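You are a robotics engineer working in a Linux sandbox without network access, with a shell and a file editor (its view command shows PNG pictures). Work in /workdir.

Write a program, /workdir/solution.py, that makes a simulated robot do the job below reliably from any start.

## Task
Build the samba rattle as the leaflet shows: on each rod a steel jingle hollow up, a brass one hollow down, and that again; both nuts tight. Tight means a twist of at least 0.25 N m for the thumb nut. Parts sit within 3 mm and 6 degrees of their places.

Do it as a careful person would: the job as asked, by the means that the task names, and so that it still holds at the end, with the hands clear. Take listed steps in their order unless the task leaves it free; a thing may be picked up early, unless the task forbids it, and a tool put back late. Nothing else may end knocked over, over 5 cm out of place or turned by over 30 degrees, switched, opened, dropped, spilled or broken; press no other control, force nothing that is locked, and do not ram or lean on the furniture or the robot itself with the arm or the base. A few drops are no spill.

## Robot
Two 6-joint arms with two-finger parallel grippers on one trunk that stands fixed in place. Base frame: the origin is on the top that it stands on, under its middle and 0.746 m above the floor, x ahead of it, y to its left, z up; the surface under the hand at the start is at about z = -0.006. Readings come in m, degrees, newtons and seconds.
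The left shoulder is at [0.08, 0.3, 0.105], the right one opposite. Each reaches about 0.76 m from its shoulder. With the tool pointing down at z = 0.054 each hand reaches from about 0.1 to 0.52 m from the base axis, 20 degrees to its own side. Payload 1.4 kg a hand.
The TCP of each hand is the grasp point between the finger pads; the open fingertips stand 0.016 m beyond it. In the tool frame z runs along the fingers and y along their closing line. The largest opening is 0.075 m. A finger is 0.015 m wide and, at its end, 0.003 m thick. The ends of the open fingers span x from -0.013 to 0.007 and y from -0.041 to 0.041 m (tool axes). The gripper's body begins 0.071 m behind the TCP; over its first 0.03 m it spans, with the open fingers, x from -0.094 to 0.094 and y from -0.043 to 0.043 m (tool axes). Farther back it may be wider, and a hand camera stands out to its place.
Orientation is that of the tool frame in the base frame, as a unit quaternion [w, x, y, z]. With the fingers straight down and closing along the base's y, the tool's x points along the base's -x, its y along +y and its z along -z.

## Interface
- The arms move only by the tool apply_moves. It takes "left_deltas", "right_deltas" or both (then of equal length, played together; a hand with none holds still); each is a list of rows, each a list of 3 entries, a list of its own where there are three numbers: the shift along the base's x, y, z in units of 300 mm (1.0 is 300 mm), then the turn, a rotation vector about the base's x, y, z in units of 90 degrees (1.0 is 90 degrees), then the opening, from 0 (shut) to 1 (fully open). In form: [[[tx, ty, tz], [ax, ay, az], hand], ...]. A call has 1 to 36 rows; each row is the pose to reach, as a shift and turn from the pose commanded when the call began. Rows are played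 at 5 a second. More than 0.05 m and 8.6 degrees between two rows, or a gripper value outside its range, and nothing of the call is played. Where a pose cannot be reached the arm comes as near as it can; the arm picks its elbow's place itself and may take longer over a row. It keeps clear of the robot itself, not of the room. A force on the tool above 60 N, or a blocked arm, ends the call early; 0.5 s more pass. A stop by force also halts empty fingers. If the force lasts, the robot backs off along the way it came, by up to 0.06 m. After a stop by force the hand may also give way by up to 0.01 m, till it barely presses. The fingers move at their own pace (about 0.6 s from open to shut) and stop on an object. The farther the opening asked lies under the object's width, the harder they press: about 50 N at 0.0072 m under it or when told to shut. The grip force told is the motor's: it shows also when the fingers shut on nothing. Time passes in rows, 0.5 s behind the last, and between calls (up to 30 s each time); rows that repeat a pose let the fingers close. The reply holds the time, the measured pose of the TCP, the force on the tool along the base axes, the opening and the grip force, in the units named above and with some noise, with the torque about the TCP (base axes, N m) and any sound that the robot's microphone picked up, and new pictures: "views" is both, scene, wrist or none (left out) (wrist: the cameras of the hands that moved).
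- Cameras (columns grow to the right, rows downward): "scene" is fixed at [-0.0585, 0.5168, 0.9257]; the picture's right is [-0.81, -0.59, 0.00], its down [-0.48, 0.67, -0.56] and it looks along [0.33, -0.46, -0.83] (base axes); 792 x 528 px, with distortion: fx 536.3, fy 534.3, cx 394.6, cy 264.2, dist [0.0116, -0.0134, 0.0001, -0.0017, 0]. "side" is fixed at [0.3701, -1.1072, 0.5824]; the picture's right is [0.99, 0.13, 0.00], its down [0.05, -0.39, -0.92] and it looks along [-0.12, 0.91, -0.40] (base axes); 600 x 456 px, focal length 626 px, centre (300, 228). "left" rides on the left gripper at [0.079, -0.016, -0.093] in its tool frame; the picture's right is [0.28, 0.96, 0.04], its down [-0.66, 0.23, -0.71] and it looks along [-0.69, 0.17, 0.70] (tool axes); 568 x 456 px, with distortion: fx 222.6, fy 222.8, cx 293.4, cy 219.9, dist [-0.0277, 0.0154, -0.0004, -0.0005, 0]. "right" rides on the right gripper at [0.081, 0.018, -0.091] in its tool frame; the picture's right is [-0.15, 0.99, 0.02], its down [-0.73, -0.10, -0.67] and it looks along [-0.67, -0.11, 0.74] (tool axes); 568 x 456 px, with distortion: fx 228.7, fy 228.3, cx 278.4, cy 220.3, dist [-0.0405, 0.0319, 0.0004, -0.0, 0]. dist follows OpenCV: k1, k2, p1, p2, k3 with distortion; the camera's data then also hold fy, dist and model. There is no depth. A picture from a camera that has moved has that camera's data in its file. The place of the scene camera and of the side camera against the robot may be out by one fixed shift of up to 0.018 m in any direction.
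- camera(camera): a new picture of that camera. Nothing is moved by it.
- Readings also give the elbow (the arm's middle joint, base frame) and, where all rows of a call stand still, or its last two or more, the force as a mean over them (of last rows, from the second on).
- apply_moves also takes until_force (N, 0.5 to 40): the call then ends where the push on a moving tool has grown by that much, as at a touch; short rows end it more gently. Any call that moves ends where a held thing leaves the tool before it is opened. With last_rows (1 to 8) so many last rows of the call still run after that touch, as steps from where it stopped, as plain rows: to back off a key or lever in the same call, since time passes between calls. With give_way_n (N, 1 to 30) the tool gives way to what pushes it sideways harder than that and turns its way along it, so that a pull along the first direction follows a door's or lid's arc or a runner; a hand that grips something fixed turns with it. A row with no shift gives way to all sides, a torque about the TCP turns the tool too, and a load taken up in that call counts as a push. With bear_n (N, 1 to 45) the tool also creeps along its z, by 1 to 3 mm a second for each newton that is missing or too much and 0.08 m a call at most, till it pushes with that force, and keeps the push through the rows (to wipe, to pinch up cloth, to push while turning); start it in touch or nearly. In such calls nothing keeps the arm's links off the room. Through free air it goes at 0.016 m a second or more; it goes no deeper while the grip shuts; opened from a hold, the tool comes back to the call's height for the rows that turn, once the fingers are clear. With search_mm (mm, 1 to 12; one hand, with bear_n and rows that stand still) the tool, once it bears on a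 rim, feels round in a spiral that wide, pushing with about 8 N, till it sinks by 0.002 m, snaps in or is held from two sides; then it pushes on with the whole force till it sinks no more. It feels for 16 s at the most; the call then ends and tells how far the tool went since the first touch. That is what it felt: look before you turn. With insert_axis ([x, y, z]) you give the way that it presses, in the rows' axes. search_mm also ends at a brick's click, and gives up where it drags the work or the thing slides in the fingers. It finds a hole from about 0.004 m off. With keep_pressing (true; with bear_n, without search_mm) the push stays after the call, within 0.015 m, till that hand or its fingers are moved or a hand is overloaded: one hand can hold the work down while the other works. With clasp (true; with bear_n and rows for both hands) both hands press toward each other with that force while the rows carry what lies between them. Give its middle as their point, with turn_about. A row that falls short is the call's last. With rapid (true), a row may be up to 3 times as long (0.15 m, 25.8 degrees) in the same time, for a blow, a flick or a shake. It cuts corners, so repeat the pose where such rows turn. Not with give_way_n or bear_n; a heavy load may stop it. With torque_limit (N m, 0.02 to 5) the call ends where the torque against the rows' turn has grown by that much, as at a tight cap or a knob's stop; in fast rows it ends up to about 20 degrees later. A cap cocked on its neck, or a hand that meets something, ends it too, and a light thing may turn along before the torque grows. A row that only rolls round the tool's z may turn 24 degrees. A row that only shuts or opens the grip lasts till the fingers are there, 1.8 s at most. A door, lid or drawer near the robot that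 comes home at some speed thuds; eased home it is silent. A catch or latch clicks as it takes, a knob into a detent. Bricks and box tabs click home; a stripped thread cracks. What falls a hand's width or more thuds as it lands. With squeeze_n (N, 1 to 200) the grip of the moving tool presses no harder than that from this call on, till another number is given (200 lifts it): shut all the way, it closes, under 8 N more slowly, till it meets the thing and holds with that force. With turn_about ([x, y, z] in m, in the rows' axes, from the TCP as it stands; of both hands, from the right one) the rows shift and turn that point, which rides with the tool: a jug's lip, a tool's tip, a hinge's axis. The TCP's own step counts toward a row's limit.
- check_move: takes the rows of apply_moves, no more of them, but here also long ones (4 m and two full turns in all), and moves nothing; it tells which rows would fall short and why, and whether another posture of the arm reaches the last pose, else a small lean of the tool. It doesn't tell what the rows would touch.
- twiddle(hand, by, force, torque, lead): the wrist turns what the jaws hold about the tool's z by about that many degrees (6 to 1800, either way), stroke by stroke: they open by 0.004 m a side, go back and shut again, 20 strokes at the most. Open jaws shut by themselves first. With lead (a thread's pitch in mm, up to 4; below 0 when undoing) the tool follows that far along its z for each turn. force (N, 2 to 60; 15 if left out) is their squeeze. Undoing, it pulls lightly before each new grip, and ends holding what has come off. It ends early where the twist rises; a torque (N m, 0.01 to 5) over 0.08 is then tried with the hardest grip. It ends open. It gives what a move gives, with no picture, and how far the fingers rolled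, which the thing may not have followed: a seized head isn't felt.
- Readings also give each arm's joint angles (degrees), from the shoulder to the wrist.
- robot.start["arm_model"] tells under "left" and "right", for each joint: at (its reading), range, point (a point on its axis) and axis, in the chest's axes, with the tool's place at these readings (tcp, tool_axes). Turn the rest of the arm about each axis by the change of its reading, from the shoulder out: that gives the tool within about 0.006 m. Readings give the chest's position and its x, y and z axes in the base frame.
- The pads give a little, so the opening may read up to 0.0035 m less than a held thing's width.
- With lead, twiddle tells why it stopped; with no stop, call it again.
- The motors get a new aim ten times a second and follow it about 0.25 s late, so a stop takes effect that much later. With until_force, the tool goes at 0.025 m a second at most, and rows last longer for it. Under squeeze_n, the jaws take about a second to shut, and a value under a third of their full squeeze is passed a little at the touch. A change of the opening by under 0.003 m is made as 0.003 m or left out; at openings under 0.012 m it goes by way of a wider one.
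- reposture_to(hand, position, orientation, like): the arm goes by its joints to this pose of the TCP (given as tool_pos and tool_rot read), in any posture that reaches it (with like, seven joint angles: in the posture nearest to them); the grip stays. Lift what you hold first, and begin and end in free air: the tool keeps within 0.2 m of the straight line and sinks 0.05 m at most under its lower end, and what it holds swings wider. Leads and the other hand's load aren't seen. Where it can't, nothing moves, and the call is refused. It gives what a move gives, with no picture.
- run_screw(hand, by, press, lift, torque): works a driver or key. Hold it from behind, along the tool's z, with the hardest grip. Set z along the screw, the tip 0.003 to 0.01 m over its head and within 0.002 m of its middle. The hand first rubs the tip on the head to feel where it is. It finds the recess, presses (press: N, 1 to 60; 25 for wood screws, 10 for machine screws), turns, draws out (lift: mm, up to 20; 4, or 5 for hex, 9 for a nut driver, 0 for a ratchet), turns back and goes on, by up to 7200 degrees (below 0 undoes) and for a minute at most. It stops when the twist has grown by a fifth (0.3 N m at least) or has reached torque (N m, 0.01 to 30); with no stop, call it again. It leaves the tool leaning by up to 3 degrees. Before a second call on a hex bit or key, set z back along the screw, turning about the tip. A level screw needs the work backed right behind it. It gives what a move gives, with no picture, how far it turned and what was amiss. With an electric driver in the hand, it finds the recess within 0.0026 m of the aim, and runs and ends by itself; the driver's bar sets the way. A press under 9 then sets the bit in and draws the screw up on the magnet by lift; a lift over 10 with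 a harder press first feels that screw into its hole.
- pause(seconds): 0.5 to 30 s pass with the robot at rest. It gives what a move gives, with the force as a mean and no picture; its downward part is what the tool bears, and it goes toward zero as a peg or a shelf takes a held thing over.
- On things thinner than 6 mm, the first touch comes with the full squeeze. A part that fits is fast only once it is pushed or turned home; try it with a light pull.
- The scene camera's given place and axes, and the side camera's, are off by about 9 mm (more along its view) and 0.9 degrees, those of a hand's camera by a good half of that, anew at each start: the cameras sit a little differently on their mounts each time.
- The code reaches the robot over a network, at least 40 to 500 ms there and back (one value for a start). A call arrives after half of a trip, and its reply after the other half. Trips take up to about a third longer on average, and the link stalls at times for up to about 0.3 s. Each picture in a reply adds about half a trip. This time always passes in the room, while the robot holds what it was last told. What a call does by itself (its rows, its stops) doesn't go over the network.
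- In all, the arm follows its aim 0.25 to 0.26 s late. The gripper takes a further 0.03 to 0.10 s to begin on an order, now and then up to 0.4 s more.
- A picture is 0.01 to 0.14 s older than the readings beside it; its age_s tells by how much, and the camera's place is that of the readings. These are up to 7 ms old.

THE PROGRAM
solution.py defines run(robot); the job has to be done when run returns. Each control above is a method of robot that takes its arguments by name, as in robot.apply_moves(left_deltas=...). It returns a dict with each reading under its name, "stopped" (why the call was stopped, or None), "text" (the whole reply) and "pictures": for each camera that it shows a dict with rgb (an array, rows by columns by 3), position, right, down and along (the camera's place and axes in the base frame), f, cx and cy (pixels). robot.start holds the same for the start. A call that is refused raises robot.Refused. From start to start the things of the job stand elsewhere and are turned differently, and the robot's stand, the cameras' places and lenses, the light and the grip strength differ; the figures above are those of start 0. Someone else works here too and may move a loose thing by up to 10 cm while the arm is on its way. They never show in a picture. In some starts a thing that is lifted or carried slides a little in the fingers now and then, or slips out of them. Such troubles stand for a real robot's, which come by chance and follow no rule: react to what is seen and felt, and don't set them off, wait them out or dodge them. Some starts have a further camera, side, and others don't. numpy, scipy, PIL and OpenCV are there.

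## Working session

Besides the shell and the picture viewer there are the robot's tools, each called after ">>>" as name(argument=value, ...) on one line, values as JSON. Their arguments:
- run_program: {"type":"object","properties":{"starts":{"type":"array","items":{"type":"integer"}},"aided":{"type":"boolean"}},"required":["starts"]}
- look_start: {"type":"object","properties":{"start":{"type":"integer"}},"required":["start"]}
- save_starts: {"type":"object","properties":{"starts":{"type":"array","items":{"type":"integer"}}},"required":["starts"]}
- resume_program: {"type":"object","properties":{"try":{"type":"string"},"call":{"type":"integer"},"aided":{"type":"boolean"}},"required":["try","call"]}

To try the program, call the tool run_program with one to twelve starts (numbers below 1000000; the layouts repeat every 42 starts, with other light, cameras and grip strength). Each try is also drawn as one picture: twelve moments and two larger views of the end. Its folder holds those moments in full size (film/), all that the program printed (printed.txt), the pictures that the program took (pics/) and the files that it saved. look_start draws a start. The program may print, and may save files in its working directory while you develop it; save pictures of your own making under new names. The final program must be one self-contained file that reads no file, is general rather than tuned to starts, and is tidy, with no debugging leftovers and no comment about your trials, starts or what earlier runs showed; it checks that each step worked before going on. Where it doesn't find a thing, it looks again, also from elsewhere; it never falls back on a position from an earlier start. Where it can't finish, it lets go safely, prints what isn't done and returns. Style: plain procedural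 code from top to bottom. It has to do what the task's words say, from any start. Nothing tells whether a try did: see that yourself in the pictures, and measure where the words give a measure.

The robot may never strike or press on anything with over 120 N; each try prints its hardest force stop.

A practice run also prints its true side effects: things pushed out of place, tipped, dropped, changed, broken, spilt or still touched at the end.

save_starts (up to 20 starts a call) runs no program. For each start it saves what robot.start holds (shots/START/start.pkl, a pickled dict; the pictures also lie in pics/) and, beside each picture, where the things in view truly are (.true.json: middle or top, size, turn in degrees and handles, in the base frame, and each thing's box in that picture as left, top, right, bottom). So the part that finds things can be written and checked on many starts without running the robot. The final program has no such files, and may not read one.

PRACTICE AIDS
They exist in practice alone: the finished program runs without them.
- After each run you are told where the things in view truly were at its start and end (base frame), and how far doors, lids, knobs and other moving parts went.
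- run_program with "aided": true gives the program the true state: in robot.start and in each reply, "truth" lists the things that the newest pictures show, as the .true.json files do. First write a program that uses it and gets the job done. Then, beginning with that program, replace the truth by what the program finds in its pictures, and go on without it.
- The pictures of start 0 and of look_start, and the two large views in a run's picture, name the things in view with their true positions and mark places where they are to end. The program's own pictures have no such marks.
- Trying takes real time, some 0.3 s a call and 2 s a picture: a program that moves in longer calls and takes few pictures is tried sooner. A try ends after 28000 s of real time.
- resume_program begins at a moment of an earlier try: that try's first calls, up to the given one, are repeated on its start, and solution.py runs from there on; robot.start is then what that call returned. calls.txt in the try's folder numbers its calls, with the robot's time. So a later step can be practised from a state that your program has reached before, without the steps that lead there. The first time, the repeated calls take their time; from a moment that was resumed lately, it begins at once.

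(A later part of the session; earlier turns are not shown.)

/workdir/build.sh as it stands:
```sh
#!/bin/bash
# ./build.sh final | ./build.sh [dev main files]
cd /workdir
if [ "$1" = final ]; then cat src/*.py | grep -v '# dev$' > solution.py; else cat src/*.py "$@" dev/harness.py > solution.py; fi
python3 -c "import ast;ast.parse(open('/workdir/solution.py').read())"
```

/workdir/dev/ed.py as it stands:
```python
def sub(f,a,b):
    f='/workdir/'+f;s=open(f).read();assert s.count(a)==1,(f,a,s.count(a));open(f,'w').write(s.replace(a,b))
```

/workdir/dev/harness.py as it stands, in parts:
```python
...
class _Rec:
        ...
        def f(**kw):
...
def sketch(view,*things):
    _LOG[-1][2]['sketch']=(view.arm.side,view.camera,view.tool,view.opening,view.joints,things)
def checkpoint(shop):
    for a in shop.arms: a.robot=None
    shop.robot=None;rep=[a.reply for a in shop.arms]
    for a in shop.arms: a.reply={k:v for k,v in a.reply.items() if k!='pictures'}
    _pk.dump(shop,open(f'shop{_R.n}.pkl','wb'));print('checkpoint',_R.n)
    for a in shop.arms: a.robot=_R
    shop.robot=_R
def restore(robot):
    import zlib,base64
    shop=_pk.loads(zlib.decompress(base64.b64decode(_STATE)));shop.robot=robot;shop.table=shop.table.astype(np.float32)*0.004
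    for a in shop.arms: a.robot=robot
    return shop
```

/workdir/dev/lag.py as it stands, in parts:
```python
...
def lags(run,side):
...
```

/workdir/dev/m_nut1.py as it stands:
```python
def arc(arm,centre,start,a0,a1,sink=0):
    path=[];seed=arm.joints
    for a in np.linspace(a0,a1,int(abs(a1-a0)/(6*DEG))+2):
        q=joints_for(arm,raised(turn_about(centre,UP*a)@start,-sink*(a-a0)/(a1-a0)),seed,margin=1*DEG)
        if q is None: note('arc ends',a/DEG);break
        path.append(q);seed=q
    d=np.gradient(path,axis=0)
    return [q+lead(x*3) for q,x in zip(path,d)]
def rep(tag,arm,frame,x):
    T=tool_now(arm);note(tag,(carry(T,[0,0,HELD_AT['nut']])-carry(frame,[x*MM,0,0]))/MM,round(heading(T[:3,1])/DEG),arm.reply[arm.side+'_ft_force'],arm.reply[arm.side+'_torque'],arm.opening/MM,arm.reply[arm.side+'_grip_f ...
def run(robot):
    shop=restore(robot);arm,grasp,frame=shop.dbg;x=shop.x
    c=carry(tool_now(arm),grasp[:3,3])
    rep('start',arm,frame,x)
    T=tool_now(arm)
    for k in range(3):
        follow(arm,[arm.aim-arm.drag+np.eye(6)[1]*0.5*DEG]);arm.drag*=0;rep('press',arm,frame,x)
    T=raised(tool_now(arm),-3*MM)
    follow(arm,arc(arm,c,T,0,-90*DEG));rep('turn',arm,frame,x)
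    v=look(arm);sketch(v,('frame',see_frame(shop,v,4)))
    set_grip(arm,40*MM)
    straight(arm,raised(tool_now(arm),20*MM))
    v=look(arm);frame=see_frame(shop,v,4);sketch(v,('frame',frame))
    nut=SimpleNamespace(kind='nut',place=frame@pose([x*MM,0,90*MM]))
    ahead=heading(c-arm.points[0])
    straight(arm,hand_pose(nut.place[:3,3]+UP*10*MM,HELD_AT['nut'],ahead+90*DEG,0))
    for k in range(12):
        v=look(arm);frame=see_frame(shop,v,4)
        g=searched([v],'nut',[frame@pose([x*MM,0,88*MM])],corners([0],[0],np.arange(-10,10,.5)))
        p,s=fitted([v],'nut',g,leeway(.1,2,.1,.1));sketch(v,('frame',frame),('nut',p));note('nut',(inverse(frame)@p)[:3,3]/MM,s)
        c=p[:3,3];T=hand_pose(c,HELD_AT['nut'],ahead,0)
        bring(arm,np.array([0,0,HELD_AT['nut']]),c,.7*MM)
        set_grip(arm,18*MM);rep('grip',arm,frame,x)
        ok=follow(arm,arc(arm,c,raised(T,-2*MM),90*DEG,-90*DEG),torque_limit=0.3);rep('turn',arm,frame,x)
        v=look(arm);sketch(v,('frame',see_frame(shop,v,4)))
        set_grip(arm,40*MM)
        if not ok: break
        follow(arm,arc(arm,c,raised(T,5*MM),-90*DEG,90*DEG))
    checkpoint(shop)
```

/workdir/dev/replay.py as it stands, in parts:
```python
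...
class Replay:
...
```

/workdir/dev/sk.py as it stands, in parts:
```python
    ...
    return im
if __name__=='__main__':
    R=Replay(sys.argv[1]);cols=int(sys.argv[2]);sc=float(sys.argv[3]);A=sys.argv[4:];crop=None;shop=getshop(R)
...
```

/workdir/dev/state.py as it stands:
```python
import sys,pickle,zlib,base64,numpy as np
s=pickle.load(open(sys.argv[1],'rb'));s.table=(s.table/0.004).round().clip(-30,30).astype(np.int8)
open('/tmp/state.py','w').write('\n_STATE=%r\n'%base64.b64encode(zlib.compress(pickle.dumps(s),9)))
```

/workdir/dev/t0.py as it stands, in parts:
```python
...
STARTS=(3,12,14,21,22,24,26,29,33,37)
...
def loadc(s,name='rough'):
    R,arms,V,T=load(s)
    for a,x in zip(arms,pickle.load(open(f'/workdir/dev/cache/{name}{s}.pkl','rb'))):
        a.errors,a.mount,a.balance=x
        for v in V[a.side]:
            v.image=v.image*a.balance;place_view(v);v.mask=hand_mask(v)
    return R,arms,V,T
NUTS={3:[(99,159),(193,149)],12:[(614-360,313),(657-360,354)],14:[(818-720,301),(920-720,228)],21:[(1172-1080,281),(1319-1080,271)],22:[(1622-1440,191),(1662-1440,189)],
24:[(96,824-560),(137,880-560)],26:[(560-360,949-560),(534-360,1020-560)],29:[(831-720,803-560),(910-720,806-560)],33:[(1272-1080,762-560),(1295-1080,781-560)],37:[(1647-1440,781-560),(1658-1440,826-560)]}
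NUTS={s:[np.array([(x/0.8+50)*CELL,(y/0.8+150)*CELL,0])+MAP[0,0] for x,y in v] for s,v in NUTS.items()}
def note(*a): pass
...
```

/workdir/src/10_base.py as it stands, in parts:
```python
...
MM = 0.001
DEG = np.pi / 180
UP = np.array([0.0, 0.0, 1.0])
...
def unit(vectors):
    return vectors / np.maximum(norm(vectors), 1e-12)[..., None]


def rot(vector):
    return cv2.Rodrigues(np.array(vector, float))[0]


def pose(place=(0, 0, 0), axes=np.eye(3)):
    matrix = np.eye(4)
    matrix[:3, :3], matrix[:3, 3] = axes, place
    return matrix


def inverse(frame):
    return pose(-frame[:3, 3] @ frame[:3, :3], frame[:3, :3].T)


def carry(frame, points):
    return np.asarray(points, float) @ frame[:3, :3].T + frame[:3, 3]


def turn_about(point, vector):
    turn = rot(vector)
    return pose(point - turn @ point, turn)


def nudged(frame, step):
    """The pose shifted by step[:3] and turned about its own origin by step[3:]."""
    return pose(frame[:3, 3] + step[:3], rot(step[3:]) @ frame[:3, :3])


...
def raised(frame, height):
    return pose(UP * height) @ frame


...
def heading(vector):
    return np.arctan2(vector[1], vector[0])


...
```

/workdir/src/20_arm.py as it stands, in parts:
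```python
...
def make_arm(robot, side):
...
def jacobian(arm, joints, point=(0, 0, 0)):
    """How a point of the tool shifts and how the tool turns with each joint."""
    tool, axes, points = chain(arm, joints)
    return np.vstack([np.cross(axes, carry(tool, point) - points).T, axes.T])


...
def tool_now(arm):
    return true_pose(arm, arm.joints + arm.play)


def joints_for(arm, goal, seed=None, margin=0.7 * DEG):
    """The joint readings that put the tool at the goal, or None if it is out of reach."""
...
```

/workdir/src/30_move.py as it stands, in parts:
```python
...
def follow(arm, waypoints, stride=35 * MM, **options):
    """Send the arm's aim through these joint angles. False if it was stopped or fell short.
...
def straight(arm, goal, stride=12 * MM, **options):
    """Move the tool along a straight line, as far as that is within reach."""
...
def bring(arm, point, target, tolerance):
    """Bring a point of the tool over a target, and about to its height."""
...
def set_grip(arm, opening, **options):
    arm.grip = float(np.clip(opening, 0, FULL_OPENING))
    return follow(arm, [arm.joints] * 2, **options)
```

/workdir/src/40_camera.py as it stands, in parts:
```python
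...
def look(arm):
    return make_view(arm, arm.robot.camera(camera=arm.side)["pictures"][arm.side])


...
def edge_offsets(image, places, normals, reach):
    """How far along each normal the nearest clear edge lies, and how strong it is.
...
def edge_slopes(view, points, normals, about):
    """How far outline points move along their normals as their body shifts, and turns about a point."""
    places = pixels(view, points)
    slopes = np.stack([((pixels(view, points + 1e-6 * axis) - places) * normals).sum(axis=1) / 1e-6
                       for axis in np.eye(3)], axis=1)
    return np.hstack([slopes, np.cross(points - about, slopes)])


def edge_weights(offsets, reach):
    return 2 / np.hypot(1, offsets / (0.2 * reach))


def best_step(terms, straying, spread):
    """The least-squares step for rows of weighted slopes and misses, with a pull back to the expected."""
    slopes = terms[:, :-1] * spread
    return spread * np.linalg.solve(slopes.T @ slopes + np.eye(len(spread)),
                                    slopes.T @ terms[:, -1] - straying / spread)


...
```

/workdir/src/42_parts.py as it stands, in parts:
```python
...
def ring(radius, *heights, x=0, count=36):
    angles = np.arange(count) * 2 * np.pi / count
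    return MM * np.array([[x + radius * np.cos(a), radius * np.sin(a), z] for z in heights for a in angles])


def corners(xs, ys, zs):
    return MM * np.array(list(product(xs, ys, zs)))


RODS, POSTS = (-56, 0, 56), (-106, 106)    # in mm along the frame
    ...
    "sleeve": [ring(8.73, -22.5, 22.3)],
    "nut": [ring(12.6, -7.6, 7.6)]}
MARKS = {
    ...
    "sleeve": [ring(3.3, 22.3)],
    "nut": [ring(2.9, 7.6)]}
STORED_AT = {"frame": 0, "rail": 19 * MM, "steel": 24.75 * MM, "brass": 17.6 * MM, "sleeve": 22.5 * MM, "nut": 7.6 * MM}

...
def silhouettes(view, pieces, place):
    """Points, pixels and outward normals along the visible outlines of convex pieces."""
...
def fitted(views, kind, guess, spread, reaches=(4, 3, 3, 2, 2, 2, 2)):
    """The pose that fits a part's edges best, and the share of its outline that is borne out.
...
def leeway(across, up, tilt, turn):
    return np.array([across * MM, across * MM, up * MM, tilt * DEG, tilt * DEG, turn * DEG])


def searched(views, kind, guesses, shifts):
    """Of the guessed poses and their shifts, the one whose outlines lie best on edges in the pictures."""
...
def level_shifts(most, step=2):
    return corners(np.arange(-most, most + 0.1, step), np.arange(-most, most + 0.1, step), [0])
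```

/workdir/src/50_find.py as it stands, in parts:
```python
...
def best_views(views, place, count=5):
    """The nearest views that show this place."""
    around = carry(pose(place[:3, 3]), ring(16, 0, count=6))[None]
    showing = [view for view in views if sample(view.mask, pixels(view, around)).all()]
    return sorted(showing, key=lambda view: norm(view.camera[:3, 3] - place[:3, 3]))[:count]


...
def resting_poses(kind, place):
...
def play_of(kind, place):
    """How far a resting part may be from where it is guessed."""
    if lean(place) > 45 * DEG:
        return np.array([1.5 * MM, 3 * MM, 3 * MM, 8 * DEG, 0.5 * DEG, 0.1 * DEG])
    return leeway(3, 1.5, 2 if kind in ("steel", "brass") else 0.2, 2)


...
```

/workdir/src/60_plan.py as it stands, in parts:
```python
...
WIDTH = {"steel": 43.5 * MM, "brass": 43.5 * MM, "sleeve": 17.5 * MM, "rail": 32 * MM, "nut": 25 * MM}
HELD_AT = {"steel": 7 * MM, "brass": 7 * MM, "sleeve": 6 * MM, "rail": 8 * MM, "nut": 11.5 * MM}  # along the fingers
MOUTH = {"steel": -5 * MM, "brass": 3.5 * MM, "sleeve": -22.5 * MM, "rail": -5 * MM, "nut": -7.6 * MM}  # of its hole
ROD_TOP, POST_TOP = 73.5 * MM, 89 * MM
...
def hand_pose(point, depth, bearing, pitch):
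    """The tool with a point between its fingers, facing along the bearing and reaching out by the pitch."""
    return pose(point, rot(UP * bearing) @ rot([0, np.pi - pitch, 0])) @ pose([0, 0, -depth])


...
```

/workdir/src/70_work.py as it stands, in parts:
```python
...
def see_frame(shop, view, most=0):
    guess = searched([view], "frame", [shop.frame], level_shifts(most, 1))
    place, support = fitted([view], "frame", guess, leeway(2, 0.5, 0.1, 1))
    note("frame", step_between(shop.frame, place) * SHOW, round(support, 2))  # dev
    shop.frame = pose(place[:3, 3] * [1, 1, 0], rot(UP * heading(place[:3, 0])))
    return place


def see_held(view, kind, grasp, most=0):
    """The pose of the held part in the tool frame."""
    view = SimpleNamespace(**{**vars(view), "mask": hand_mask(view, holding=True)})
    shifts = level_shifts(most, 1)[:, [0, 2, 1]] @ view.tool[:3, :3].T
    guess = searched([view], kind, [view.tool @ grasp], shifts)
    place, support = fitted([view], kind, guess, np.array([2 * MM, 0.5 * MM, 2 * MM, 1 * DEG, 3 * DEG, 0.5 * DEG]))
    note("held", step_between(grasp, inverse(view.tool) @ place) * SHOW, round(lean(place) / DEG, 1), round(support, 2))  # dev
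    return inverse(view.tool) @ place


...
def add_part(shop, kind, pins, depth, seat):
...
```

View /tmp/a.png

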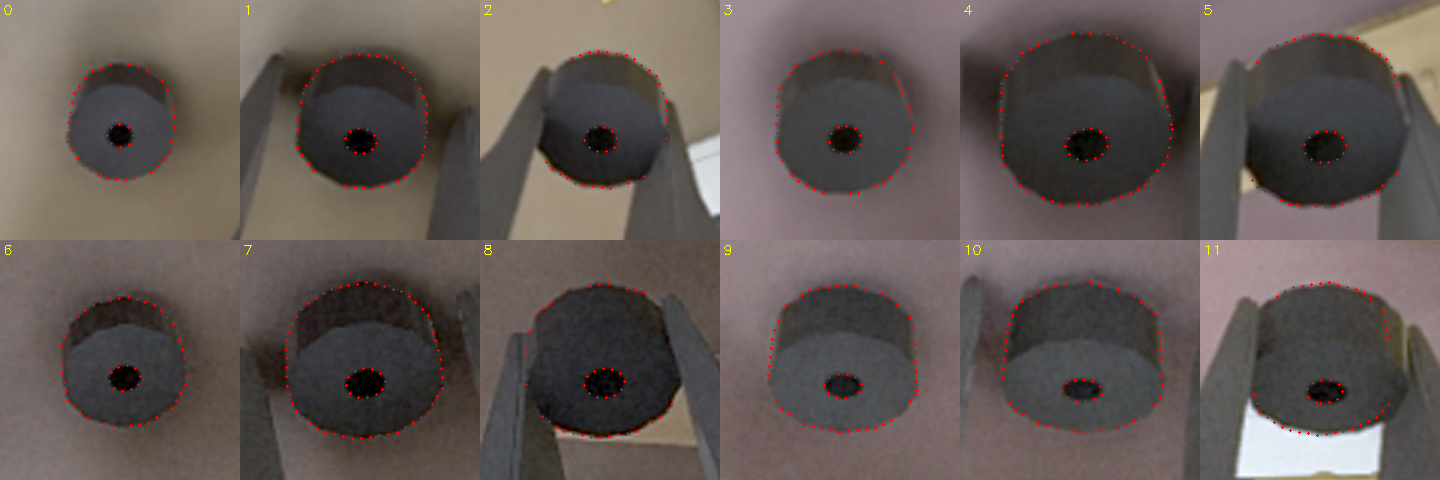

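```bash
cd /workdir && cat > /tmp/n2.py <<'E'
exec(open('/workdir/dev/sk.py').read().split("if __name__")[0])
def model(p):
    R,h,r=p
    return [ring(R,-h/2,h/2,count=12)],[ring(r,h/2)]
def fitshape(vs,place,p0,free):
    best=None
    for yaw in range(0,30,10):
        pl=place@pose(axes=rot(UP*yaw*DEG));p=np.array(p0,float)
        for reach in (4,3,2,2,2,2):
            B,M=model(p);rows=[]
            for v in vs:
              for k,pieces in enumerate((B,M)):
                pts,px,nm=silhouettes(v,pieces,pl)
                if not len(pts): continue
                off,st=edge_offsets(v.image,px,nm,reach if k==0 else min(reach,2))
                S=edge_slopes(v,pts,nm,pl[:3,3]);loc=carry(inverse(pl),pts)
                rad=unit(loc*[1,1,0])@pl[:3,:3].T;dr=(S[:,:3]*rad).sum(1)*MM;dh=(S[:,:3]@pl[:3,2])*np.sign(loc[:,2])*MM/2
                rows.append(np.c_[S,dr*(k==0),dh,dr*(k==1),off]*(edge_weights(off,reach)*(st>4))[:,None])
            T=np.vstack(rows);st=best_step(T,np.zeros(9),np.r_[[5*MM]*3,[.01*DEG]*2,5*DEG,free])
            pl=nudged(pl,st[:6]);p=p+st[6:]
        e=np.abs(T[:,-1]).mean()
        if best is None or e<best[0]: best=e,pl,p
    return best
O=[]
for s in STARTS:
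    R,arms,V,T=loadc(s,'fine');vs=V['left']+V['right']
    for n in NUTS[s]:
        pl=pose(n+UP*7.6*MM);near=best_views(vs,pl,7)
        g=searched(near,'nut',resting_poses('nut',pl),level_shifts(8))
        e,pl,p=fitshape(near,raised(g,3*MM),[13,11,3.1],[1,1,.3]);print(s,round(e,2),pl[:3,3]/MM,p);O.append([pl[2,3]/MM,*p])
O=np.array(O);print(np.median(O[O[:,0]<14],0),np.median(O[O[:,0]>14],0))
E
python3 /tmp/n2.py; grep -h -o '{"name": "[a-z ]*nut[^}]*}' shots/*/pics/*.true.json | head; grep -o "thumb nut[^;]*" -r runs/*/printed.txt | head -3
```

```text
3 0.38 [ 146.85 -209.79   10.41] [12.98 11.34  3.12]
3 0.37 [ 387.73 -226.64    9.39] [13.04 11.14  3.1 ]
12 0.4 [548.7  179.59   9.81] [12.84 11.67  3.04]
12 0.45 [663.31 288.99   9.54] [12.63 11.79  2.86]
14 0.34 [142.6  153.64  10.13] [12.93 10.99  2.91]
14 0.39 [406.12 -32.99   8.64] [12.9  11.19  2.78]
21 0.34 [127.14 102.76  10.12] [13.06 10.98  3.02]
21 0.35 [506.25  69.08   9.6 ] [12.71 11.47  2.73]
22 0.37 [ 360.5  -116.36    9.81] [13.05 10.79  2.85]
22 0.36 [ 462.63 -120.45    9.17] [12.88 11.19  2.9 ]
24 0.4 [139.13  58.27  10.09] [12.94 11.11  2.66]
24 0.33 [244.77 201.37   9.92] [12.96 10.88  2.75]
26 0.38 [404.78 379.29  10.6 ] [12.86 11.11  2.86]
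26 0.4 [338.79 565.16  10.55] [12.73 11.6   2.86]
29 0.54 [181.88   5.03  12.34] [12.9  11.27  2.47]
29 0.45 [384.83  15.5   15.  ] [12.46 10.85  2.74]
33 0.42 [388.98 -94.64  10.44] [12.89 11.17  2.68]
33 0.49 [443.4  -47.4   17.54] [12.79 11.48  2.88]
37 0.43 [417.86 -50.74  17.59] [12.69 10.97  2.56]
37 0.39 [445.03  64.17  17.82] [12.65 11.29  2.72]
[10.   12.9  11.18  2.86] [17.56 12.67 11.13  2.73]
```

```bash
cd /workdir && python3 - <<'E'
exec(open('dev/ed.py').read())
sub('src/42_parts.py','"nut": [ring(12.6, -7.6, 7.6)]}','"nut": [ring(12.95, -5.55, 5.55, count=12)]}')
sub('src/42_parts.py','"nut": [ring(2.9, 7.6)]}','"nut": [ring(3.1, 5.55)]}')
sub('src/42_parts.py','"nut": 7.6 * MM}','"nut": 10 * MM}')
sub('src/60_plan.py','"nut": 11.5 * MM}','"nut": 10 * MM}')
sub('src/60_plan.py','"nut": -7.6 * MM}','"nut": -10 * MM}')
sub('src/50_find.py','return leeway(3, 1.5, 2 if kind in ("steel", "brass") else 0.2, 2)','return leeway(3, 1.5, 2 if kind in ("steel", "brass") else 0.2, 15 if kind == "nut" else 2)')
sub('src/70_work.py','np.array([2 * MM, 0.5 * MM, 2 * MM, 1 * DEG, 3 * DEG, 0.5 * DEG]))','np.array([2 * MM, 0.5 * MM, 2 * MM, 1 * DEG, 3 * DEG, (15 if kind == "nut" else 0.5) * DEG]))')
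s=open('dev/m_nut1.py').read()
s=s[:s.index('def run')]+'''def run(robot):
    shop=restore(robot);x=shop.x=add_part(shop,'nut',POSTS,2*MM,83*MM);checkpoint(shop)
    arm,grasp,frame=shop.dbg
    c=carry(tool_now(arm),grasp[:3,3])
    rep('start',arm,frame,x)
    T=tool_now(arm)
    T=raised(tool_now(arm),-5*MM)
    for a0,a1 in((0,45),(45,90),(90,45),(45,0),(0,-45),(-45,-90)):
        follow(arm,arc(arm,c,T,a0*DEG,a1*DEG));rep('turn',arm,frame,x);arm.drag*=0
        v=look(arm);f=see_frame(shop,v,4);g=see_held(v,'nut',grasp,2);sketch(v,('frame',f),('nut',v.tool@g));note('nut',(inverse(f)@v.tool@g)[:3,3]/MM)
    checkpoint(shop)
    set_grip(arm,30*MM)
    v=look(arm);f=see_frame(shop,v,4);g=see_held(v,'nut',grasp,2);sketch(v,('frame',f),('nut',v.tool@g));note('nut',(inverse(f)@v.tool@g)[:3,3]/MM)
    checkpoint(shop)
'''
open('dev/m_nut2.py','w').write(s)
E
python3 dev/state.py runs/010_start12/shop154.pkl && ./build.sh dev/m_nut2.py /tmp/state.py
```

```text
(no output)
```

>>> resume_program(try="010_start12", call=154)

```text
start 12: the program ran to its end; ended at 322 s after 44 calls; force stops 0; side effects: none; picture: runs/012_start12/film.png
truly, at the start (base frame, m): rattle frame middle [0.32, 0.094, 0.035], turned -132.0 degrees; steel jingle middle [0.494, 0.481, 0.013], turned -157.0 degrees; steel jingle middle [0.539, 0.416, 0.013], turned 27.0 degrees; steel jingle middle [0.583, 0.352, 0.013], turned -161.0 degrees; steel jingle middle [0.428, 0.435, 0.013], turned 36.0 degrees; steel jingle middle [0.472, 0.372, 0.013], turned -163.0 degrees; steel jingle middle [0.516, 0.307, 0.013], turned -167.0 degrees; brass jingle middle [0.117, -0.051, 0.011], turned -140.0 degrees; brass jingle middle [0.166, -0.111, 0.011], turned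 25.0 degrees; brass jingle middle [0.218, -0.17, 0.011], turned 32.0 degrees; brass jingle middle [0.056, -0.102, 0.011], turned 17.0 degrees; brass jingle middle [0.105, -0.163, 0.011], turned 47.0 degrees; brass jingle middle [0.156, -0.222, 0.011], turned -148.0 degrees; top rail middle [0.274, 0.214, 0.009], turned -135.0 degrees; spacer sleeve middle [0.249, 0.351, 0.013], turned 67.0 degrees; spacer sleeve middle [0.547, 0.101, 0.013], turned -154.0 degrees
truly, at the end (base frame, m): rattle frame middle [0.217, 0.115, 0.035], turned -71.0 degrees; steel jingle middle [0.494, 0.481, 0.013], turned -157.0 degrees; steel jingle middle [0.539, 0.416, 0.013], turned 27.0 degrees; steel jingle middle [0.583, 0.352, 0.013], turned -161.0 degrees; steel jingle middle [0.428, 0.435, 0.013], turned 36.0 degrees; steel jingle middle [0.472, 0.372, 0.013], turned -163.0 degrees; steel jingle middle [0.516, 0.307, 0.013], turned -167.0 degrees; brass jingle middle [0.117, -0.051, 0.011], turned -140.0 degrees; brass jingle middle [0.166, -0.111, 0.011], turned 25.0 degrees; brass jingle middle [0.218, -0.17, 0.011], turned 32.0 degrees; brass jingle middle [0.056, -0.102, 0.011], turned 17.0 degrees; brass jingle middle [0.105, -0.163, 0.011], turned 47.0 degrees; brass jingle middle [0.156, -0.222, 0.011], turned -148.0 degrees; top rail middle [0.218, 0.115, 0.058], turned -71.0 degrees; spacer sleeve middle [0.252, 0.015, 0.031], turned 59.0 degrees; spacer sleeve middle [0.182, 0.216, 0.031], turned -69.0 degrees
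checkpoint 30
checkpoint 42
checkpoint 44
cpu 3
```

```bash
cd /workdir && grep -v "nudge" runs/012_start12/notes.txt | cut -c1-140;  python3 dev/sk.py 012_start12 6 1.5 190,110,350,270 10-44
```

```text
0 PLAN nut -106 left (18, np.float64(0.0), np.float64(0.0))
4 part [-0.03  0.11  1.93  0.01 -0.04 -2.67] 0.84
9 part [-1.01  0.07 -0.4   0.03  0.01 -0.7 ] 0.8
17 gripped 24.6 56.9 [ 0.68  0.   11.73]
21 frame [-1.95  0.45 -0.16  0.   -0.03  0.01] 0.38
21 held [-0.8   0.14  0.65 -2.35  0.45 -7.74] 0.1 0.89
23 frame [ 0.41 -0.2  -1.33 -0.01  0.07  0.03] 0.39
23 held [ 0.15 -0.03 -0.25 -0.53 -0.2  -1.75] 0.2 0.89
23 miss [ 2.81 -1.58 -7.48] -0.0
28 frame [-0.16  0.02 -1.3  -0.01  0.03  0.01] 0.68
28 held [ 0.06 -0.02 -0.08  0.1   0.08  0.14] 0.7 0.89
28 miss [-0.14 -0.33  0.85] -0.0
29 sunk [ 0.03 -0.85  8.88] [-0.8, 2.0, 2.6]
30 frame [ 0.22  0.84  0.99 -0.04  0.05  0.07] 0.43
30 held [ 0.05 -0.04 -0.07  0.58 -1.5   1.58] 0.6 0.86
30 start [-0.56  0.12 89.73] 33 [-0.8, 2.0, 2.6] [-0.11, 0.01, 0.02] 24.6 57.4
31 turn [ 0.72 -2.06 89.53] 78 [-0.9, 2.8, 0.0] [-0.15, -0.05, -0.12] 24.400000000000002 56.3
32 frame [-3.37 -0.99 -0.35  0.   -0.02  0.06] 0.02
32 held [-0.09 -0.04 -0.1   0.5   0.26  1.54] 0.1 0.86
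32 nut [-103.83   -4.11   89.21]
33 turn [ 6.95  0.31 89.81] 120 [0.1, 3.3, 1.1] [-0.03, -0.03, -0.72] 23.599999999999998 52.0
34 frame [ 4.32  4.6  -0.09  0.01 -0.01  0.11] 0.02
34 held [-1.09  0.03  0.18 -1.8   0.78 -6.41] 0.6 0.88
34 nut [-102.99   -6.8    89.28]
35 turn [ 2.44 -0.25 89.44] 79 [1.7, -1.7, 1.5] [0.06, 0.0, 0.05] 23.3 50.9
36 frame [ 0.18  3.51  0.07 -0.02 -0.    0.12] 0.02
36 held [-1.26 -0.04 -0.21 -0.08  0.45  0.05] 0.6 0.82
36 nut [-109.89   -6.69   89.1 ]
37 turn [ 1.34 -1.11 89.25] 34 [1.9, -2.3, 4.0] [0.1, 0.14, 0.02] 23.3 49.8
38 frame [-0.66 -2.83 -0.01  0.   -0.   -0.13] 0.01
38 held [-1.34 -0.01 -0.1   0.69  0.61  2.71] 0.8 0.88
38 nut [-109.87   -5.57   88.94]
39 turn [ 2.52 -1.82 89.28] -11 [-0.9, 1.6, 3.0] [-0.07, 0.04, 0.0] 23.2 49.7
40 frame [-4.02 -3.34 -0.13  0.   -0.01 -0.15] 0.01
40 held [-1.51 -0.08  0.07 -0.57  0.64 -3.64] 1.1 0.88
40 nut [-105.7    -7.33   88.97]
41 turn [ 1.54 -1.22 89.4 ] -56 [-1.1, 1.2, 0.8] [0.07, 0.07, 0.08] 23.2 49.7
42 frame [ 0.95 -3.29 -0.    0.    0.   -0.3 ] 0.02
42 held [-1.44  0.05  0.04  1.37  1.28  4.78] 2.6 0.88
42 nut [-104.19   -2.55   88.93]
44 frame [ 3.33  2.13  0.06 -0.   -0.    0.16] 0.02
44 held [  1.25   0.6   -0.16  -2.49   0.27 -10.9 ] 1.2 0.87
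44 nut [-105.56   -2.38   88.17]
```

View /tmp/a.png

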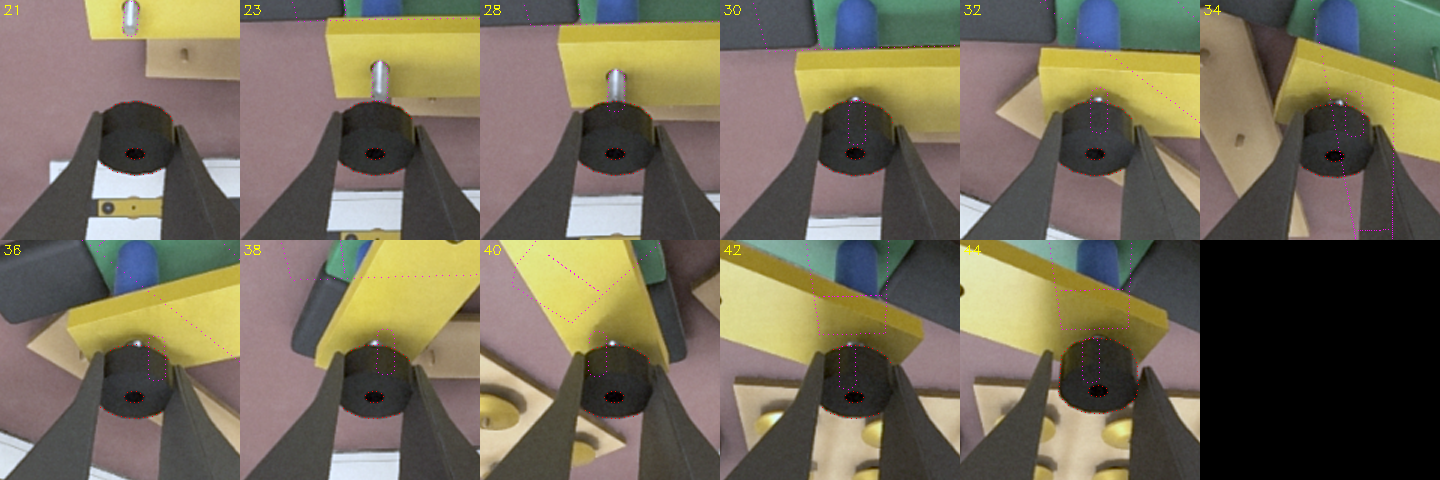

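```bash
cd /workdir && cat > /tmp/k.py <<'E'
exec(open('/workdir/dev/lag.py').read().split("if __name__")[0])
for run in ('010_start0','010_start1','010_start12','008_start1'):
  for side in('left','right'):
    R=Replay(run);a=make_arm(R,side);L=lags(run,side)
    if None in L: L=L[:L.index(None)]
    G=np.array([l[3] for l in L])*DEG
    W=np.array([jacobian(a,l[1]*DEG).T@np.r_[l[5],R.L[l[0]][2][side+'_torque']] for l in L])
    o=[]
    for j in range(6):
        p=np.polyfit(G[:,j],-W[:,j],1);o.append((p[0],p[1],np.std(np.polyval(p,G[:,j])+W[:,j]),np.std(W[:,j])))
    o=np.array(o);print(run,side,len(L),'K',o[:,0],'bias',o[:,1],'res',o[:,2],'sd',o[:,3])
E
python3 /tmp/k.py
```

```text
010_start0 left 91 K [  9.97   1.4   46.35 -11.86   1.44   3.44] bias [ 0.02 -0.07  0.1   0.   -0.    0.  ] res [0.17 0.44 0.58 0.47 0.09 0.06] sd [0.17 0.44 0.74 0.48 0.09 0.06]
010_start0 right 36 K [10.89 -2.33 41.4  -4.42 -1.55  4.34] bias [-0.   -0.11 -0.08 -0.06  0.01  0.  ] res [0.19 0.31 0.59 0.52 0.11 0.05] sd [0.2  0.31 0.69 0.53 0.11 0.06]
010_start1 left 148 K [10.6  12.32 40.58  6.32  3.26  2.55] bias [-0.01  0.05 -0.03  0.04  0.01 -0.  ] res [0.18 0.46 0.6  0.5  0.1  0.06] sd [0.18 0.49 0.69 0.51 0.1  0.06]
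010_start1 right 43 K [ 13.93 -11.83  40.93 -13.39   0.93   4.4 ] bias [-0.03 -0.    0.16  0.08  0.   -0.  ] res [0.17 0.37 0.49 0.49 0.1  0.04] sd [0.18 0.39 0.74 0.51 0.1  0.05]
010_start12 left 87 K [20.77 -4.38 32.34  0.06  1.86  4.41] bias [-0.   -0.02  0.05  0.01 -0.02  0.  ] res [0.2  0.42 0.74 0.62 0.1  0.04] sd [0.21 0.42 0.79 0.62 0.1  0.05]
010_start12 right 43 K [ 14.45  -5.26  18.59 -22.83  -0.19   3.93] bias [-0.02  0.    0.03  0.01  0.03 -0.  ] res [0.19 0.41 0.67 0.61 0.08 0.06] sd [0.2  0.42 0.72 0.65 0.08 0.06]
008_start1 left 107 K [ 5.31 26.96 43.91  0.86  1.81  3.39] bias [-0.02  0.09  0.12  0.02  0.01  0.  ] res [0.2  0.68 0.68 0.55 0.1  0.05] sd [0.2  0.76 0.87 0.55 0.1  0.06]
008_start1 right 117 K [-1.43 13.43 44.51  2.9   1.27  1.75] bias [-0.01  0.08  0.08  0.04  0.01 -0.  ] res [0.18 0.56 0.6  0.51 0.1  0.04] sd [0.18 0.59 0.77 0.51 0.1  0.05]
```

```bash
cd /workdir && head -3 runs/012_start12/calls.txt | cut -c1-200; tail -2 runs/012_start12/calls.txt | cut -c1-200; python3 - <<'E'
s=open('/workdir/dev/m_nut1.py').read()
s=s[:s.index('def run')]+'''
K=np.array([80,80,80,15,15,15.])
def pushing(arm,q,force): return jacobian(arm,q,[0,0,HELD_AT['nut']])[2]*-force/K
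def see(shop,arm,x,z):
    v=look(arm);frame=see_frame(shop,v,4)
    g=searched([v],'nut',[frame@pose([x*MM,0,z],rot(UP*a*DEG)) for a in(0,10,20)],corners([0],[0],np.arange(-2,2.1,.5)))
    p,s=fitted([v],'nut',g,leeway(1,2,.1,15));sketch(v,('frame',frame),('nut',p));note('nut',(inverse(frame)@p)[:3,3]/MM,round(s,2),'heading',round(heading(frame[:3,0])/DEG,2))
    return frame,p
def run(robot):
    shop=restore(robot);x=shop.x
    arm,grasp,frame=shop.dbg
    c=carry(tool_now(arm),grasp[:3,3]);T=tool_now(arm)
    for F in(5,10,15,20,10,3):
        arm.drag*=0;q=joints_for(arm,T,arm.joints);follow(arm,[q+pushing(arm,q,F)],4*MM);rep('press',arm,frame,x)
        note('lag',(arm.aim-arm.joints)/DEG,'tau',-jacobian(arm,arm.joints).T@np.r_[arm.reply['left_ft_force'],arm.reply['left_torque']])
    arm.drag*=0
    follow(arm,[q+pushing(arm,q,3) for q in arc(arm,c,T,0,-90*DEG)]);rep('turn',arm,frame,x);arm.drag*=0
    set_grip(arm,38*MM)
    ahead=heading(c-arm.points[0])
    straight(arm,hand_pose(c+UP*2*MM,HELD_AT['nut'],ahead-90*DEG,0))
    for k in range(16):
        T=hand_pose(c,HELD_AT['nut'],ahead,0)
        follow(arm,arc(arm,c,raised(T,3*MM),-90*DEG,90*DEG))
        frame,p=see(shop,arm,x,c[2])
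        c=p[:3,3];T=hand_pose(c,HELD_AT['nut'],ahead,0)
        bring(arm,np.array([0,0,HELD_AT['nut']]),c+UP*MM,1*MM)
        set_grip(arm,16*MM);rep('grip',arm,frame,x);arm.drag*=0
        ok=follow(arm,[q+pushing(arm,q,6) for q in arc(arm,c,T,90*DEG,-90*DEG)],torque_limit=0.15);rep('turn',arm,frame,x);arm.drag*=0
        if not ok: note(arm.reply['text'].split('chest axes')[1]);see(shop,arm,x,c[2]);break
        set_grip(arm,38*MM)
    checkpoint(shop)
'''
open('/workdir/dev/m_nut3.py','w').write(s)
E
python3 dev/state.py runs/012_start12/shop30.pkl && ./build.sh dev/m_nut3.py /tmp/state.py
```

```text
1 2.1 s apply_moves
2 4.0 s apply_moves
3 4.2 s camera
197 322.1 s apply_moves
198 322.3 s camera
```

>>> resume_program(try="012_start12", call=184)

```text
start 12: the program ran to its end; ended at 574 s after 110 calls; force stops 0; side effects: shaker nut is still touched; picture: runs/013_start12/film.png
truly, at the start (base frame, m): rattle frame middle [0.32, 0.094, 0.035], turned -132.0 degrees; steel jingle middle [0.494, 0.481, 0.013], turned -157.0 degrees; steel jingle middle [0.539, 0.416, 0.013], turned 27.0 degrees; steel jingle middle [0.583, 0.352, 0.013], turned -161.0 degrees; steel jingle middle [0.428, 0.435, 0.013], turned 36.0 degrees; steel jingle middle [0.472, 0.372, 0.013], turned -163.0 degrees; steel jingle middle [0.516, 0.307, 0.013], turned -167.0 degrees; brass jingle middle [0.117, -0.051, 0.011], turned -140.0 degrees; brass jingle middle [0.166, -0.111, 0.011], turned 25.0 degrees; brass jingle middle [0.218, -0.17, 0.011], turned 32.0 degrees; brass jingle middle [0.056, -0.102, 0.011], turned 17.0 degrees; brass jingle middle [0.105, -0.163, 0.011], turned 47.0 degrees; brass jingle middle [0.156, -0.222, 0.011],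 turned -148.0 degrees; top rail middle [0.274, 0.214, 0.009], turned -135.0 degrees; spacer sleeve middle [0.249, 0.351, 0.013], turned 67.0 degrees; spacer sleeve middle [0.547, 0.101, 0.013], turned -154.0 degrees
truly, at the end (base frame, m): rattle frame middle [0.36, 0.045, 0.035], turned -155.0 degrees; steel jingle middle [0.494, 0.481, 0.013], turned -157.0 degrees; steel jingle middle [0.539, 0.416, 0.013], turned 27.0 degrees; steel jingle middle [0.583, 0.352, 0.013], turned -161.0 degrees; steel jingle middle [0.428, 0.435, 0.013], turned 36.0 degrees; steel jingle middle [0.472, 0.372, 0.013], turned -163.0 degrees; steel jingle middle [0.516, 0.307, 0.013], turned -167.0 degrees; brass jingle middle [0.117, -0.051, 0.011], turned -140.0 degrees; brass jingle middle [0.166, -0.111, 0.011], turned 25.0 degrees; brass jingle middle [0.218, -0.17, 0.011], turned 32.0 degrees; brass jingle middle [0.056, -0.102, 0.011], turned 17.0 degrees; brass jingle middle [0.105, -0.163, 0.011], turned 47.0 degrees; brass jingle middle [0.156, -0.222, 0.011], turned -148.0 degrees; top rail middle [0.36, 0.045, 0.058], turned -155.0 degrees; spacer sleeve middle [0.264, 0.0, 0.031], turned -24.0 degrees; spacer sleeve middle [0.456, 0.09, 0.031], turned -153.0 degrees
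checkpoint 110
cpu 3
```

```bash
cd /workdir && grep -v "nudge\|frame" runs/013_start12/notes.txt | cut -c1-260
```

```text
1 press [-0.57  0.17 89.54] 33 [1.0, -0.6, 4.5] [-0.08, 0.0, -0.01] 24.6 58.2
1 lag [-0.08  1.08  0.94  0.3   0.09  0.06] tau [ 0.15  1.49  1.54  0.39 -0.02  0.02]
2 press [-0.73  0.4  89.1 ] 33 [-0.3, 1.0, 8.6] [-0.03, -0.03, 0.01] 24.6 57.2
2 lag [-0.1   2.12  1.92  0.51  0.07  0.04] tau [ 0.12  2.72  2.03 -0.09 -0.04  0.  ]
3 press [-0.54  0.67 88.67] 33 [0.8, -0.4, 15.0] [-0.12, -0.01, -0.03] 24.6 58.2
3 lag [-0.17  3.18  2.87  0.8   0.01 -0.06] tau [0.11 4.81 4.26 0.48 0.04 0.03]
4 press [-0.45  0.92 88.36] 33 [-1.1, 1.5, 18.7] [-0.11, -0.06, -0.03] 24.6 57.4
4 lag [-0.18  4.27  3.81  1.09 -0.01 -0.07] tau [-0.04  5.94  4.52 -0.11  0.07  0.01]
5 press [-0.58  0.59 88.89] 33 [-1.1, 0.9, 10.7] [-0.09, -0.07, 0.02] 24.6 57.4
5 lag [-0.11  2.03  2.02  0.39  0.08 -0.05] tau [-0.11  3.44  2.55 -0.09  0.09 -0.04]
6 press [-0.72  0.33 89.22] 33 [-1.1, 1.1, 3.1] [-0.06, 0.0, 0.0] 24.6 57.6
6 lag [-0.12  0.55  0.67  0.05  0.08 -0.02] tau [-0.09  1.    0.44 -0.29  0.09 -0.02]
7 turn [ 0.25 -1.33 89.35] -57 [-1.6, 1.2, 2.5] [0.1, -0.04, 0.05] 24.5 57.7
12 nut [-107.31    0.52   88.45] 0.28 heading 48.57
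15 grip [-0.91  0.01 89.55] 124 [0.9, -0.4, 1.5] [-0.01, -0.03, -0.02] 24.5 52.0
17 turn [-2.69  0.63 88.16] -56 [1.5, -1.9, 6.4] [0.03, 0.1, 0.06] 24.400000000000002 51.5
21 nut [-106.81    0.8    87.9 ] 0.21 heading 48.58
24 grip [-0.95 -0.22 89.3 ] 123 [-1.4, 3.0, 0.0] [-0.03, 0.0, -0.03] 24.5 47.5
26 turn [-1.48  0.33 87.99] -56 [-0.6, -1.4, 7.6] [0.11, 0.01, 0.03] 24.5 46.4
30 nut [-105.41    0.74   86.36] 0.13 heading 48.89
33 grip [ 0.11  1.73 88.24] 123 [0.4, -1.2, -0.4] [0.02, 0.0, 0.01] 24.5 52.4
35 turn [-2.96 -0.11 87.25] -56 [-0.4, -0.6, 5.9] [0.07, 0.07, 0.07] 24.400000000000002 52.4
39 nut [-106.35    0.65   87.08] 0.87 heading 48.81
40 grip [ 0.45 -0.14 86.9 ] 123 [0.0, -0.5, -0.3] [0.02, 0.02, -0.01] 24.5 46.5
42 turn [-1.15 -0.21 85.89] -56 [0.1, -1.8, 7.4] [-0.07, -0.06, 0.03] 24.5 47.7
46 nut [-106.11    0.55   86.42] 0.87 heading 48.81
48 grip [-0.29 -0.66 87.89] 123 [0.7, -1.4, -0.5] [-0.04, 0.0, 0.04] 24.5 46.5
50 turn [ 0.13  0.11 86.91] -56 [1.1, -2.3, 7.6] [0.1, 0.01, 0.01] 24.400000000000002 57.1
54 nut [-104.78    0.68   85.74] 0.89 heading 49.22
55 grip [-0.32  1.   85.82] 123 [1.8, -0.3, -0.4] [0.02, 0.06, -0.03] 24.5 46.8
57 turn [ 1.07  2.15 84.26] -56 [0.8, -1.0, 3.8] [-0.01, 0.02, 0.03] 24.400000000000002 46.6
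61 nut [-106.37    0.84   85.31] 0.84 heading 49.35
62 grip [-1.65 -0.06 86.68] 123 [-0.5, 0.2, 0.1] [-0.02, 0.01, 0.01] 24.400000000000002 46.7
64 turn [-1.09  0.6  85.47] -56 [0.6, -1.9, 7.7] [0.15, 0.07, 0.03] 24.2 57.4
68 nut [-106.86    0.59   85.84] 0.84 heading 50.07
69 grip [-0.89 -0.37 85.19] 123 [1.1, -1.0, 0.6] [-0.05, -0.01, -0.03] 24.400000000000002 46.8
71 turn [-1.03  0.04 84.23] -56 [0.9, -1.0, 7.3] [-0.12, -0.05, 0.03] 24.2 57.9
75 nut [-105.87    0.79   84.01] 0.2 heading 50.87
80 grip [-0.54  0.05 85.53] 123 [-0.2, 0.1, 1.1] [0.06, 0.03, 0.05] 24.400000000000002 47.6
82 turn [-1.51 -0.15 83.85] -56 [-0.6, -1.2, 7.5] [-0.16, -0.01, 0.05] 24.099999999999998 57.0
86 nut [-106.08    0.39   82.34] 0.27 heading 51.05
88 grip [-0.43  0.1  82.4 ] 123 [-0.3, -0.5, -0.2] [0.12, 0.01, 0.03] 24.2 47.3
90 turn [-0.1   0.25 81.28] -56 [0.1, -1.4, 5.4] [0.04, 0.05, 0.0] 24.0 57.8
94 nut [-106.69   -0.09   81.29] 0.25 heading 51.58
99 grip [-0.2  -1.21 82.  ] 123 [-0.8, -0.5, 0.3] [0.05, -0.01, 0.03] 24.2 47.9
101 turn [-0.37 -0.9  80.19] -56 [0.0, -1.0, 8.6] [-0.1, -0.01, 0.03] 23.900000000000002 57.9
105 nut [-106.4     0.93   83.03] 0.79 heading 51.95
107 grip [-0.78  0.64 85.15] 123 [1.0, -0.4, -0.2] [0.05, -0.01, 0.0] 24.0 46.9
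109 !! apply_moves stopped in row 6 (left hand): the torque grew by the amount asked; the commanded pose is now the measured one []
109 turn [-4.43  3.74 84.53] 7 [-1.1, 1.2, -0.2] [0.04, 0.01, -0.02] 23.3 54.3
109 : [[1.0, 0.0, 0.0], [0.0, 1.0, 0.0], [0.0, 0.0, 1.0]]
stopped in row 6 (left hand): the torque grew by the amount asked; the commanded pose is now the measured one
110 nut [-106.26   -0.04   81.18] 0.17 heading 51.78
```

```bash
cd /workdir && python3 - <<'E'
s=open('/workdir/dev/m_nut3.py').read()
s=s[:s.index('def run')]+'''
def run(robot):
    shop=restore(robot);x=shop.x
    arm,grasp,frame=shop.dbg
    v=look(arm);c=carry(tool_now(arm),[0,0,HELD_AT['nut']])
    g=searched([v],'frame',[pose(c*[1,1,0],rot(UP*a*DEG))@pose([-x*MM,0,0]) for a in range(20,30)],level_shifts(4))
    shop.frame=g;frame=see_frame(shop,v,4)
    for F in(10,20,30,38):
        T=tool_now(arm);c=carry(T,[0,0,HELD_AT['nut']])
        for k in range(0,7):
            arm.drag*=0;q=joints_for(arm,turn_about(c,-UP*k*1.5*DEG)@T,arm.joints);follow(arm,[q+pushing(arm,q,F)]*2,4*MM);rep(F,arm,frame,x)
            w=arm.reply;lag=(arm.aim-arm.joints)/DEG
            v=look(arm);f=see_frame(shop,v,3)
            note('    lag6',round(lag[5],2),'hand',round(heading(v.tool[:3,1])/DEG,2),'fr',round(heading(f[:3,0])/DEG,2),'rel',round((heading(v.tool[:3,1])-heading(f[:3,0]))/DEG,2))
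    checkpoint(shop)
'''
open('/workdir/dev/m_nut4.py','w').write(s)
E
python3 dev/state.py runs/013_start12/shop110.pkl && ./build.sh dev/m_nut4.py /tmp/state.py
```

```text
(no output)
```

>>> resume_program(try="013_start12", call=294)

```text
start 12: the program ran to its end; ended at 625 s after 57 calls; force stops 0; side effects: shaker nut is still touched; picture: runs/014_start12/film.png
truly, at the start (base frame, m): rattle frame middle [0.32, 0.094, 0.035], turned -132.0 degrees; steel jingle middle [0.494, 0.481, 0.013], turned -157.0 degrees; steel jingle middle [0.539, 0.416, 0.013], turned 27.0 degrees; steel jingle middle [0.583, 0.352, 0.013], turned -161.0 degrees; steel jingle middle [0.428, 0.435, 0.013], turned 36.0 degrees; steel jingle middle [0.472, 0.372, 0.013], turned -163.0 degrees; steel jingle middle [0.516, 0.307, 0.013], turned -167.0 degrees; brass jingle middle [0.117, -0.051, 0.011], turned -140.0 degrees; brass jingle middle [0.166, -0.111, 0.011], turned 25.0 degrees; brass jingle middle [0.218, -0.17, 0.011], turned 32.0 degrees; brass jingle middle [0.056, -0.102, 0.011], turned 17.0 degrees; brass jingle middle [0.105, -0.163, 0.011], turned 47.0 degrees; brass jingle middle [0.156, -0.222, 0.011], turned -148.0 degrees; top rail middle [0.274, 0.214, 0.009], turned -135.0 degrees; spacer sleeve middle [0.249, 0.351, 0.013], turned 67.0 degrees; spacer sleeve middle [0.547, 0.101, 0.013], turned -154.0 degrees
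truly, at the end (base frame, m): rattle frame middle [0.364, 0.041, 0.035], turned -157.0 degrees; steel jingle middle [0.494, 0.481, 0.013], turned -157.0 degrees; steel jingle middle [0.539, 0.416, 0.013], turned 27.0 degrees; steel jingle middle [0.583, 0.352, 0.013], turned -161.0 degrees; steel jingle middle [0.428, 0.435, 0.013], turned 36.0 degrees; steel jingle middle [0.472, 0.372, 0.013], turned -163.0 degrees; steel jingle middle [0.516, 0.307, 0.013], turned -167.0 degrees; brass jingle middle [0.117, -0.051, 0.011], turned -140.0 degrees; brass jingle middle [0.166, -0.111, 0.011], turned 25.0 degrees; brass jingle middle [0.218, -0.17, 0.011], turned 32.0 degrees; brass jingle middle [0.056, -0.102, 0.011], turned 17.0 degrees; brass jingle middle [0.105, -0.163, 0.011], turned 47.0 degrees; brass jingle middle [0.156, -0.222, 0.011], turned -148.0 degrees; top rail middle [0.364, 0.041, 0.058], turned -157.0 degrees; spacer sleeve middle [0.266, 0.0, 0.031], turned -26.0 degrees; spacer sleeve middle [0.462, 0.082, 0.031], turned -155.0 degrees
checkpoint 57
cpu 2
```

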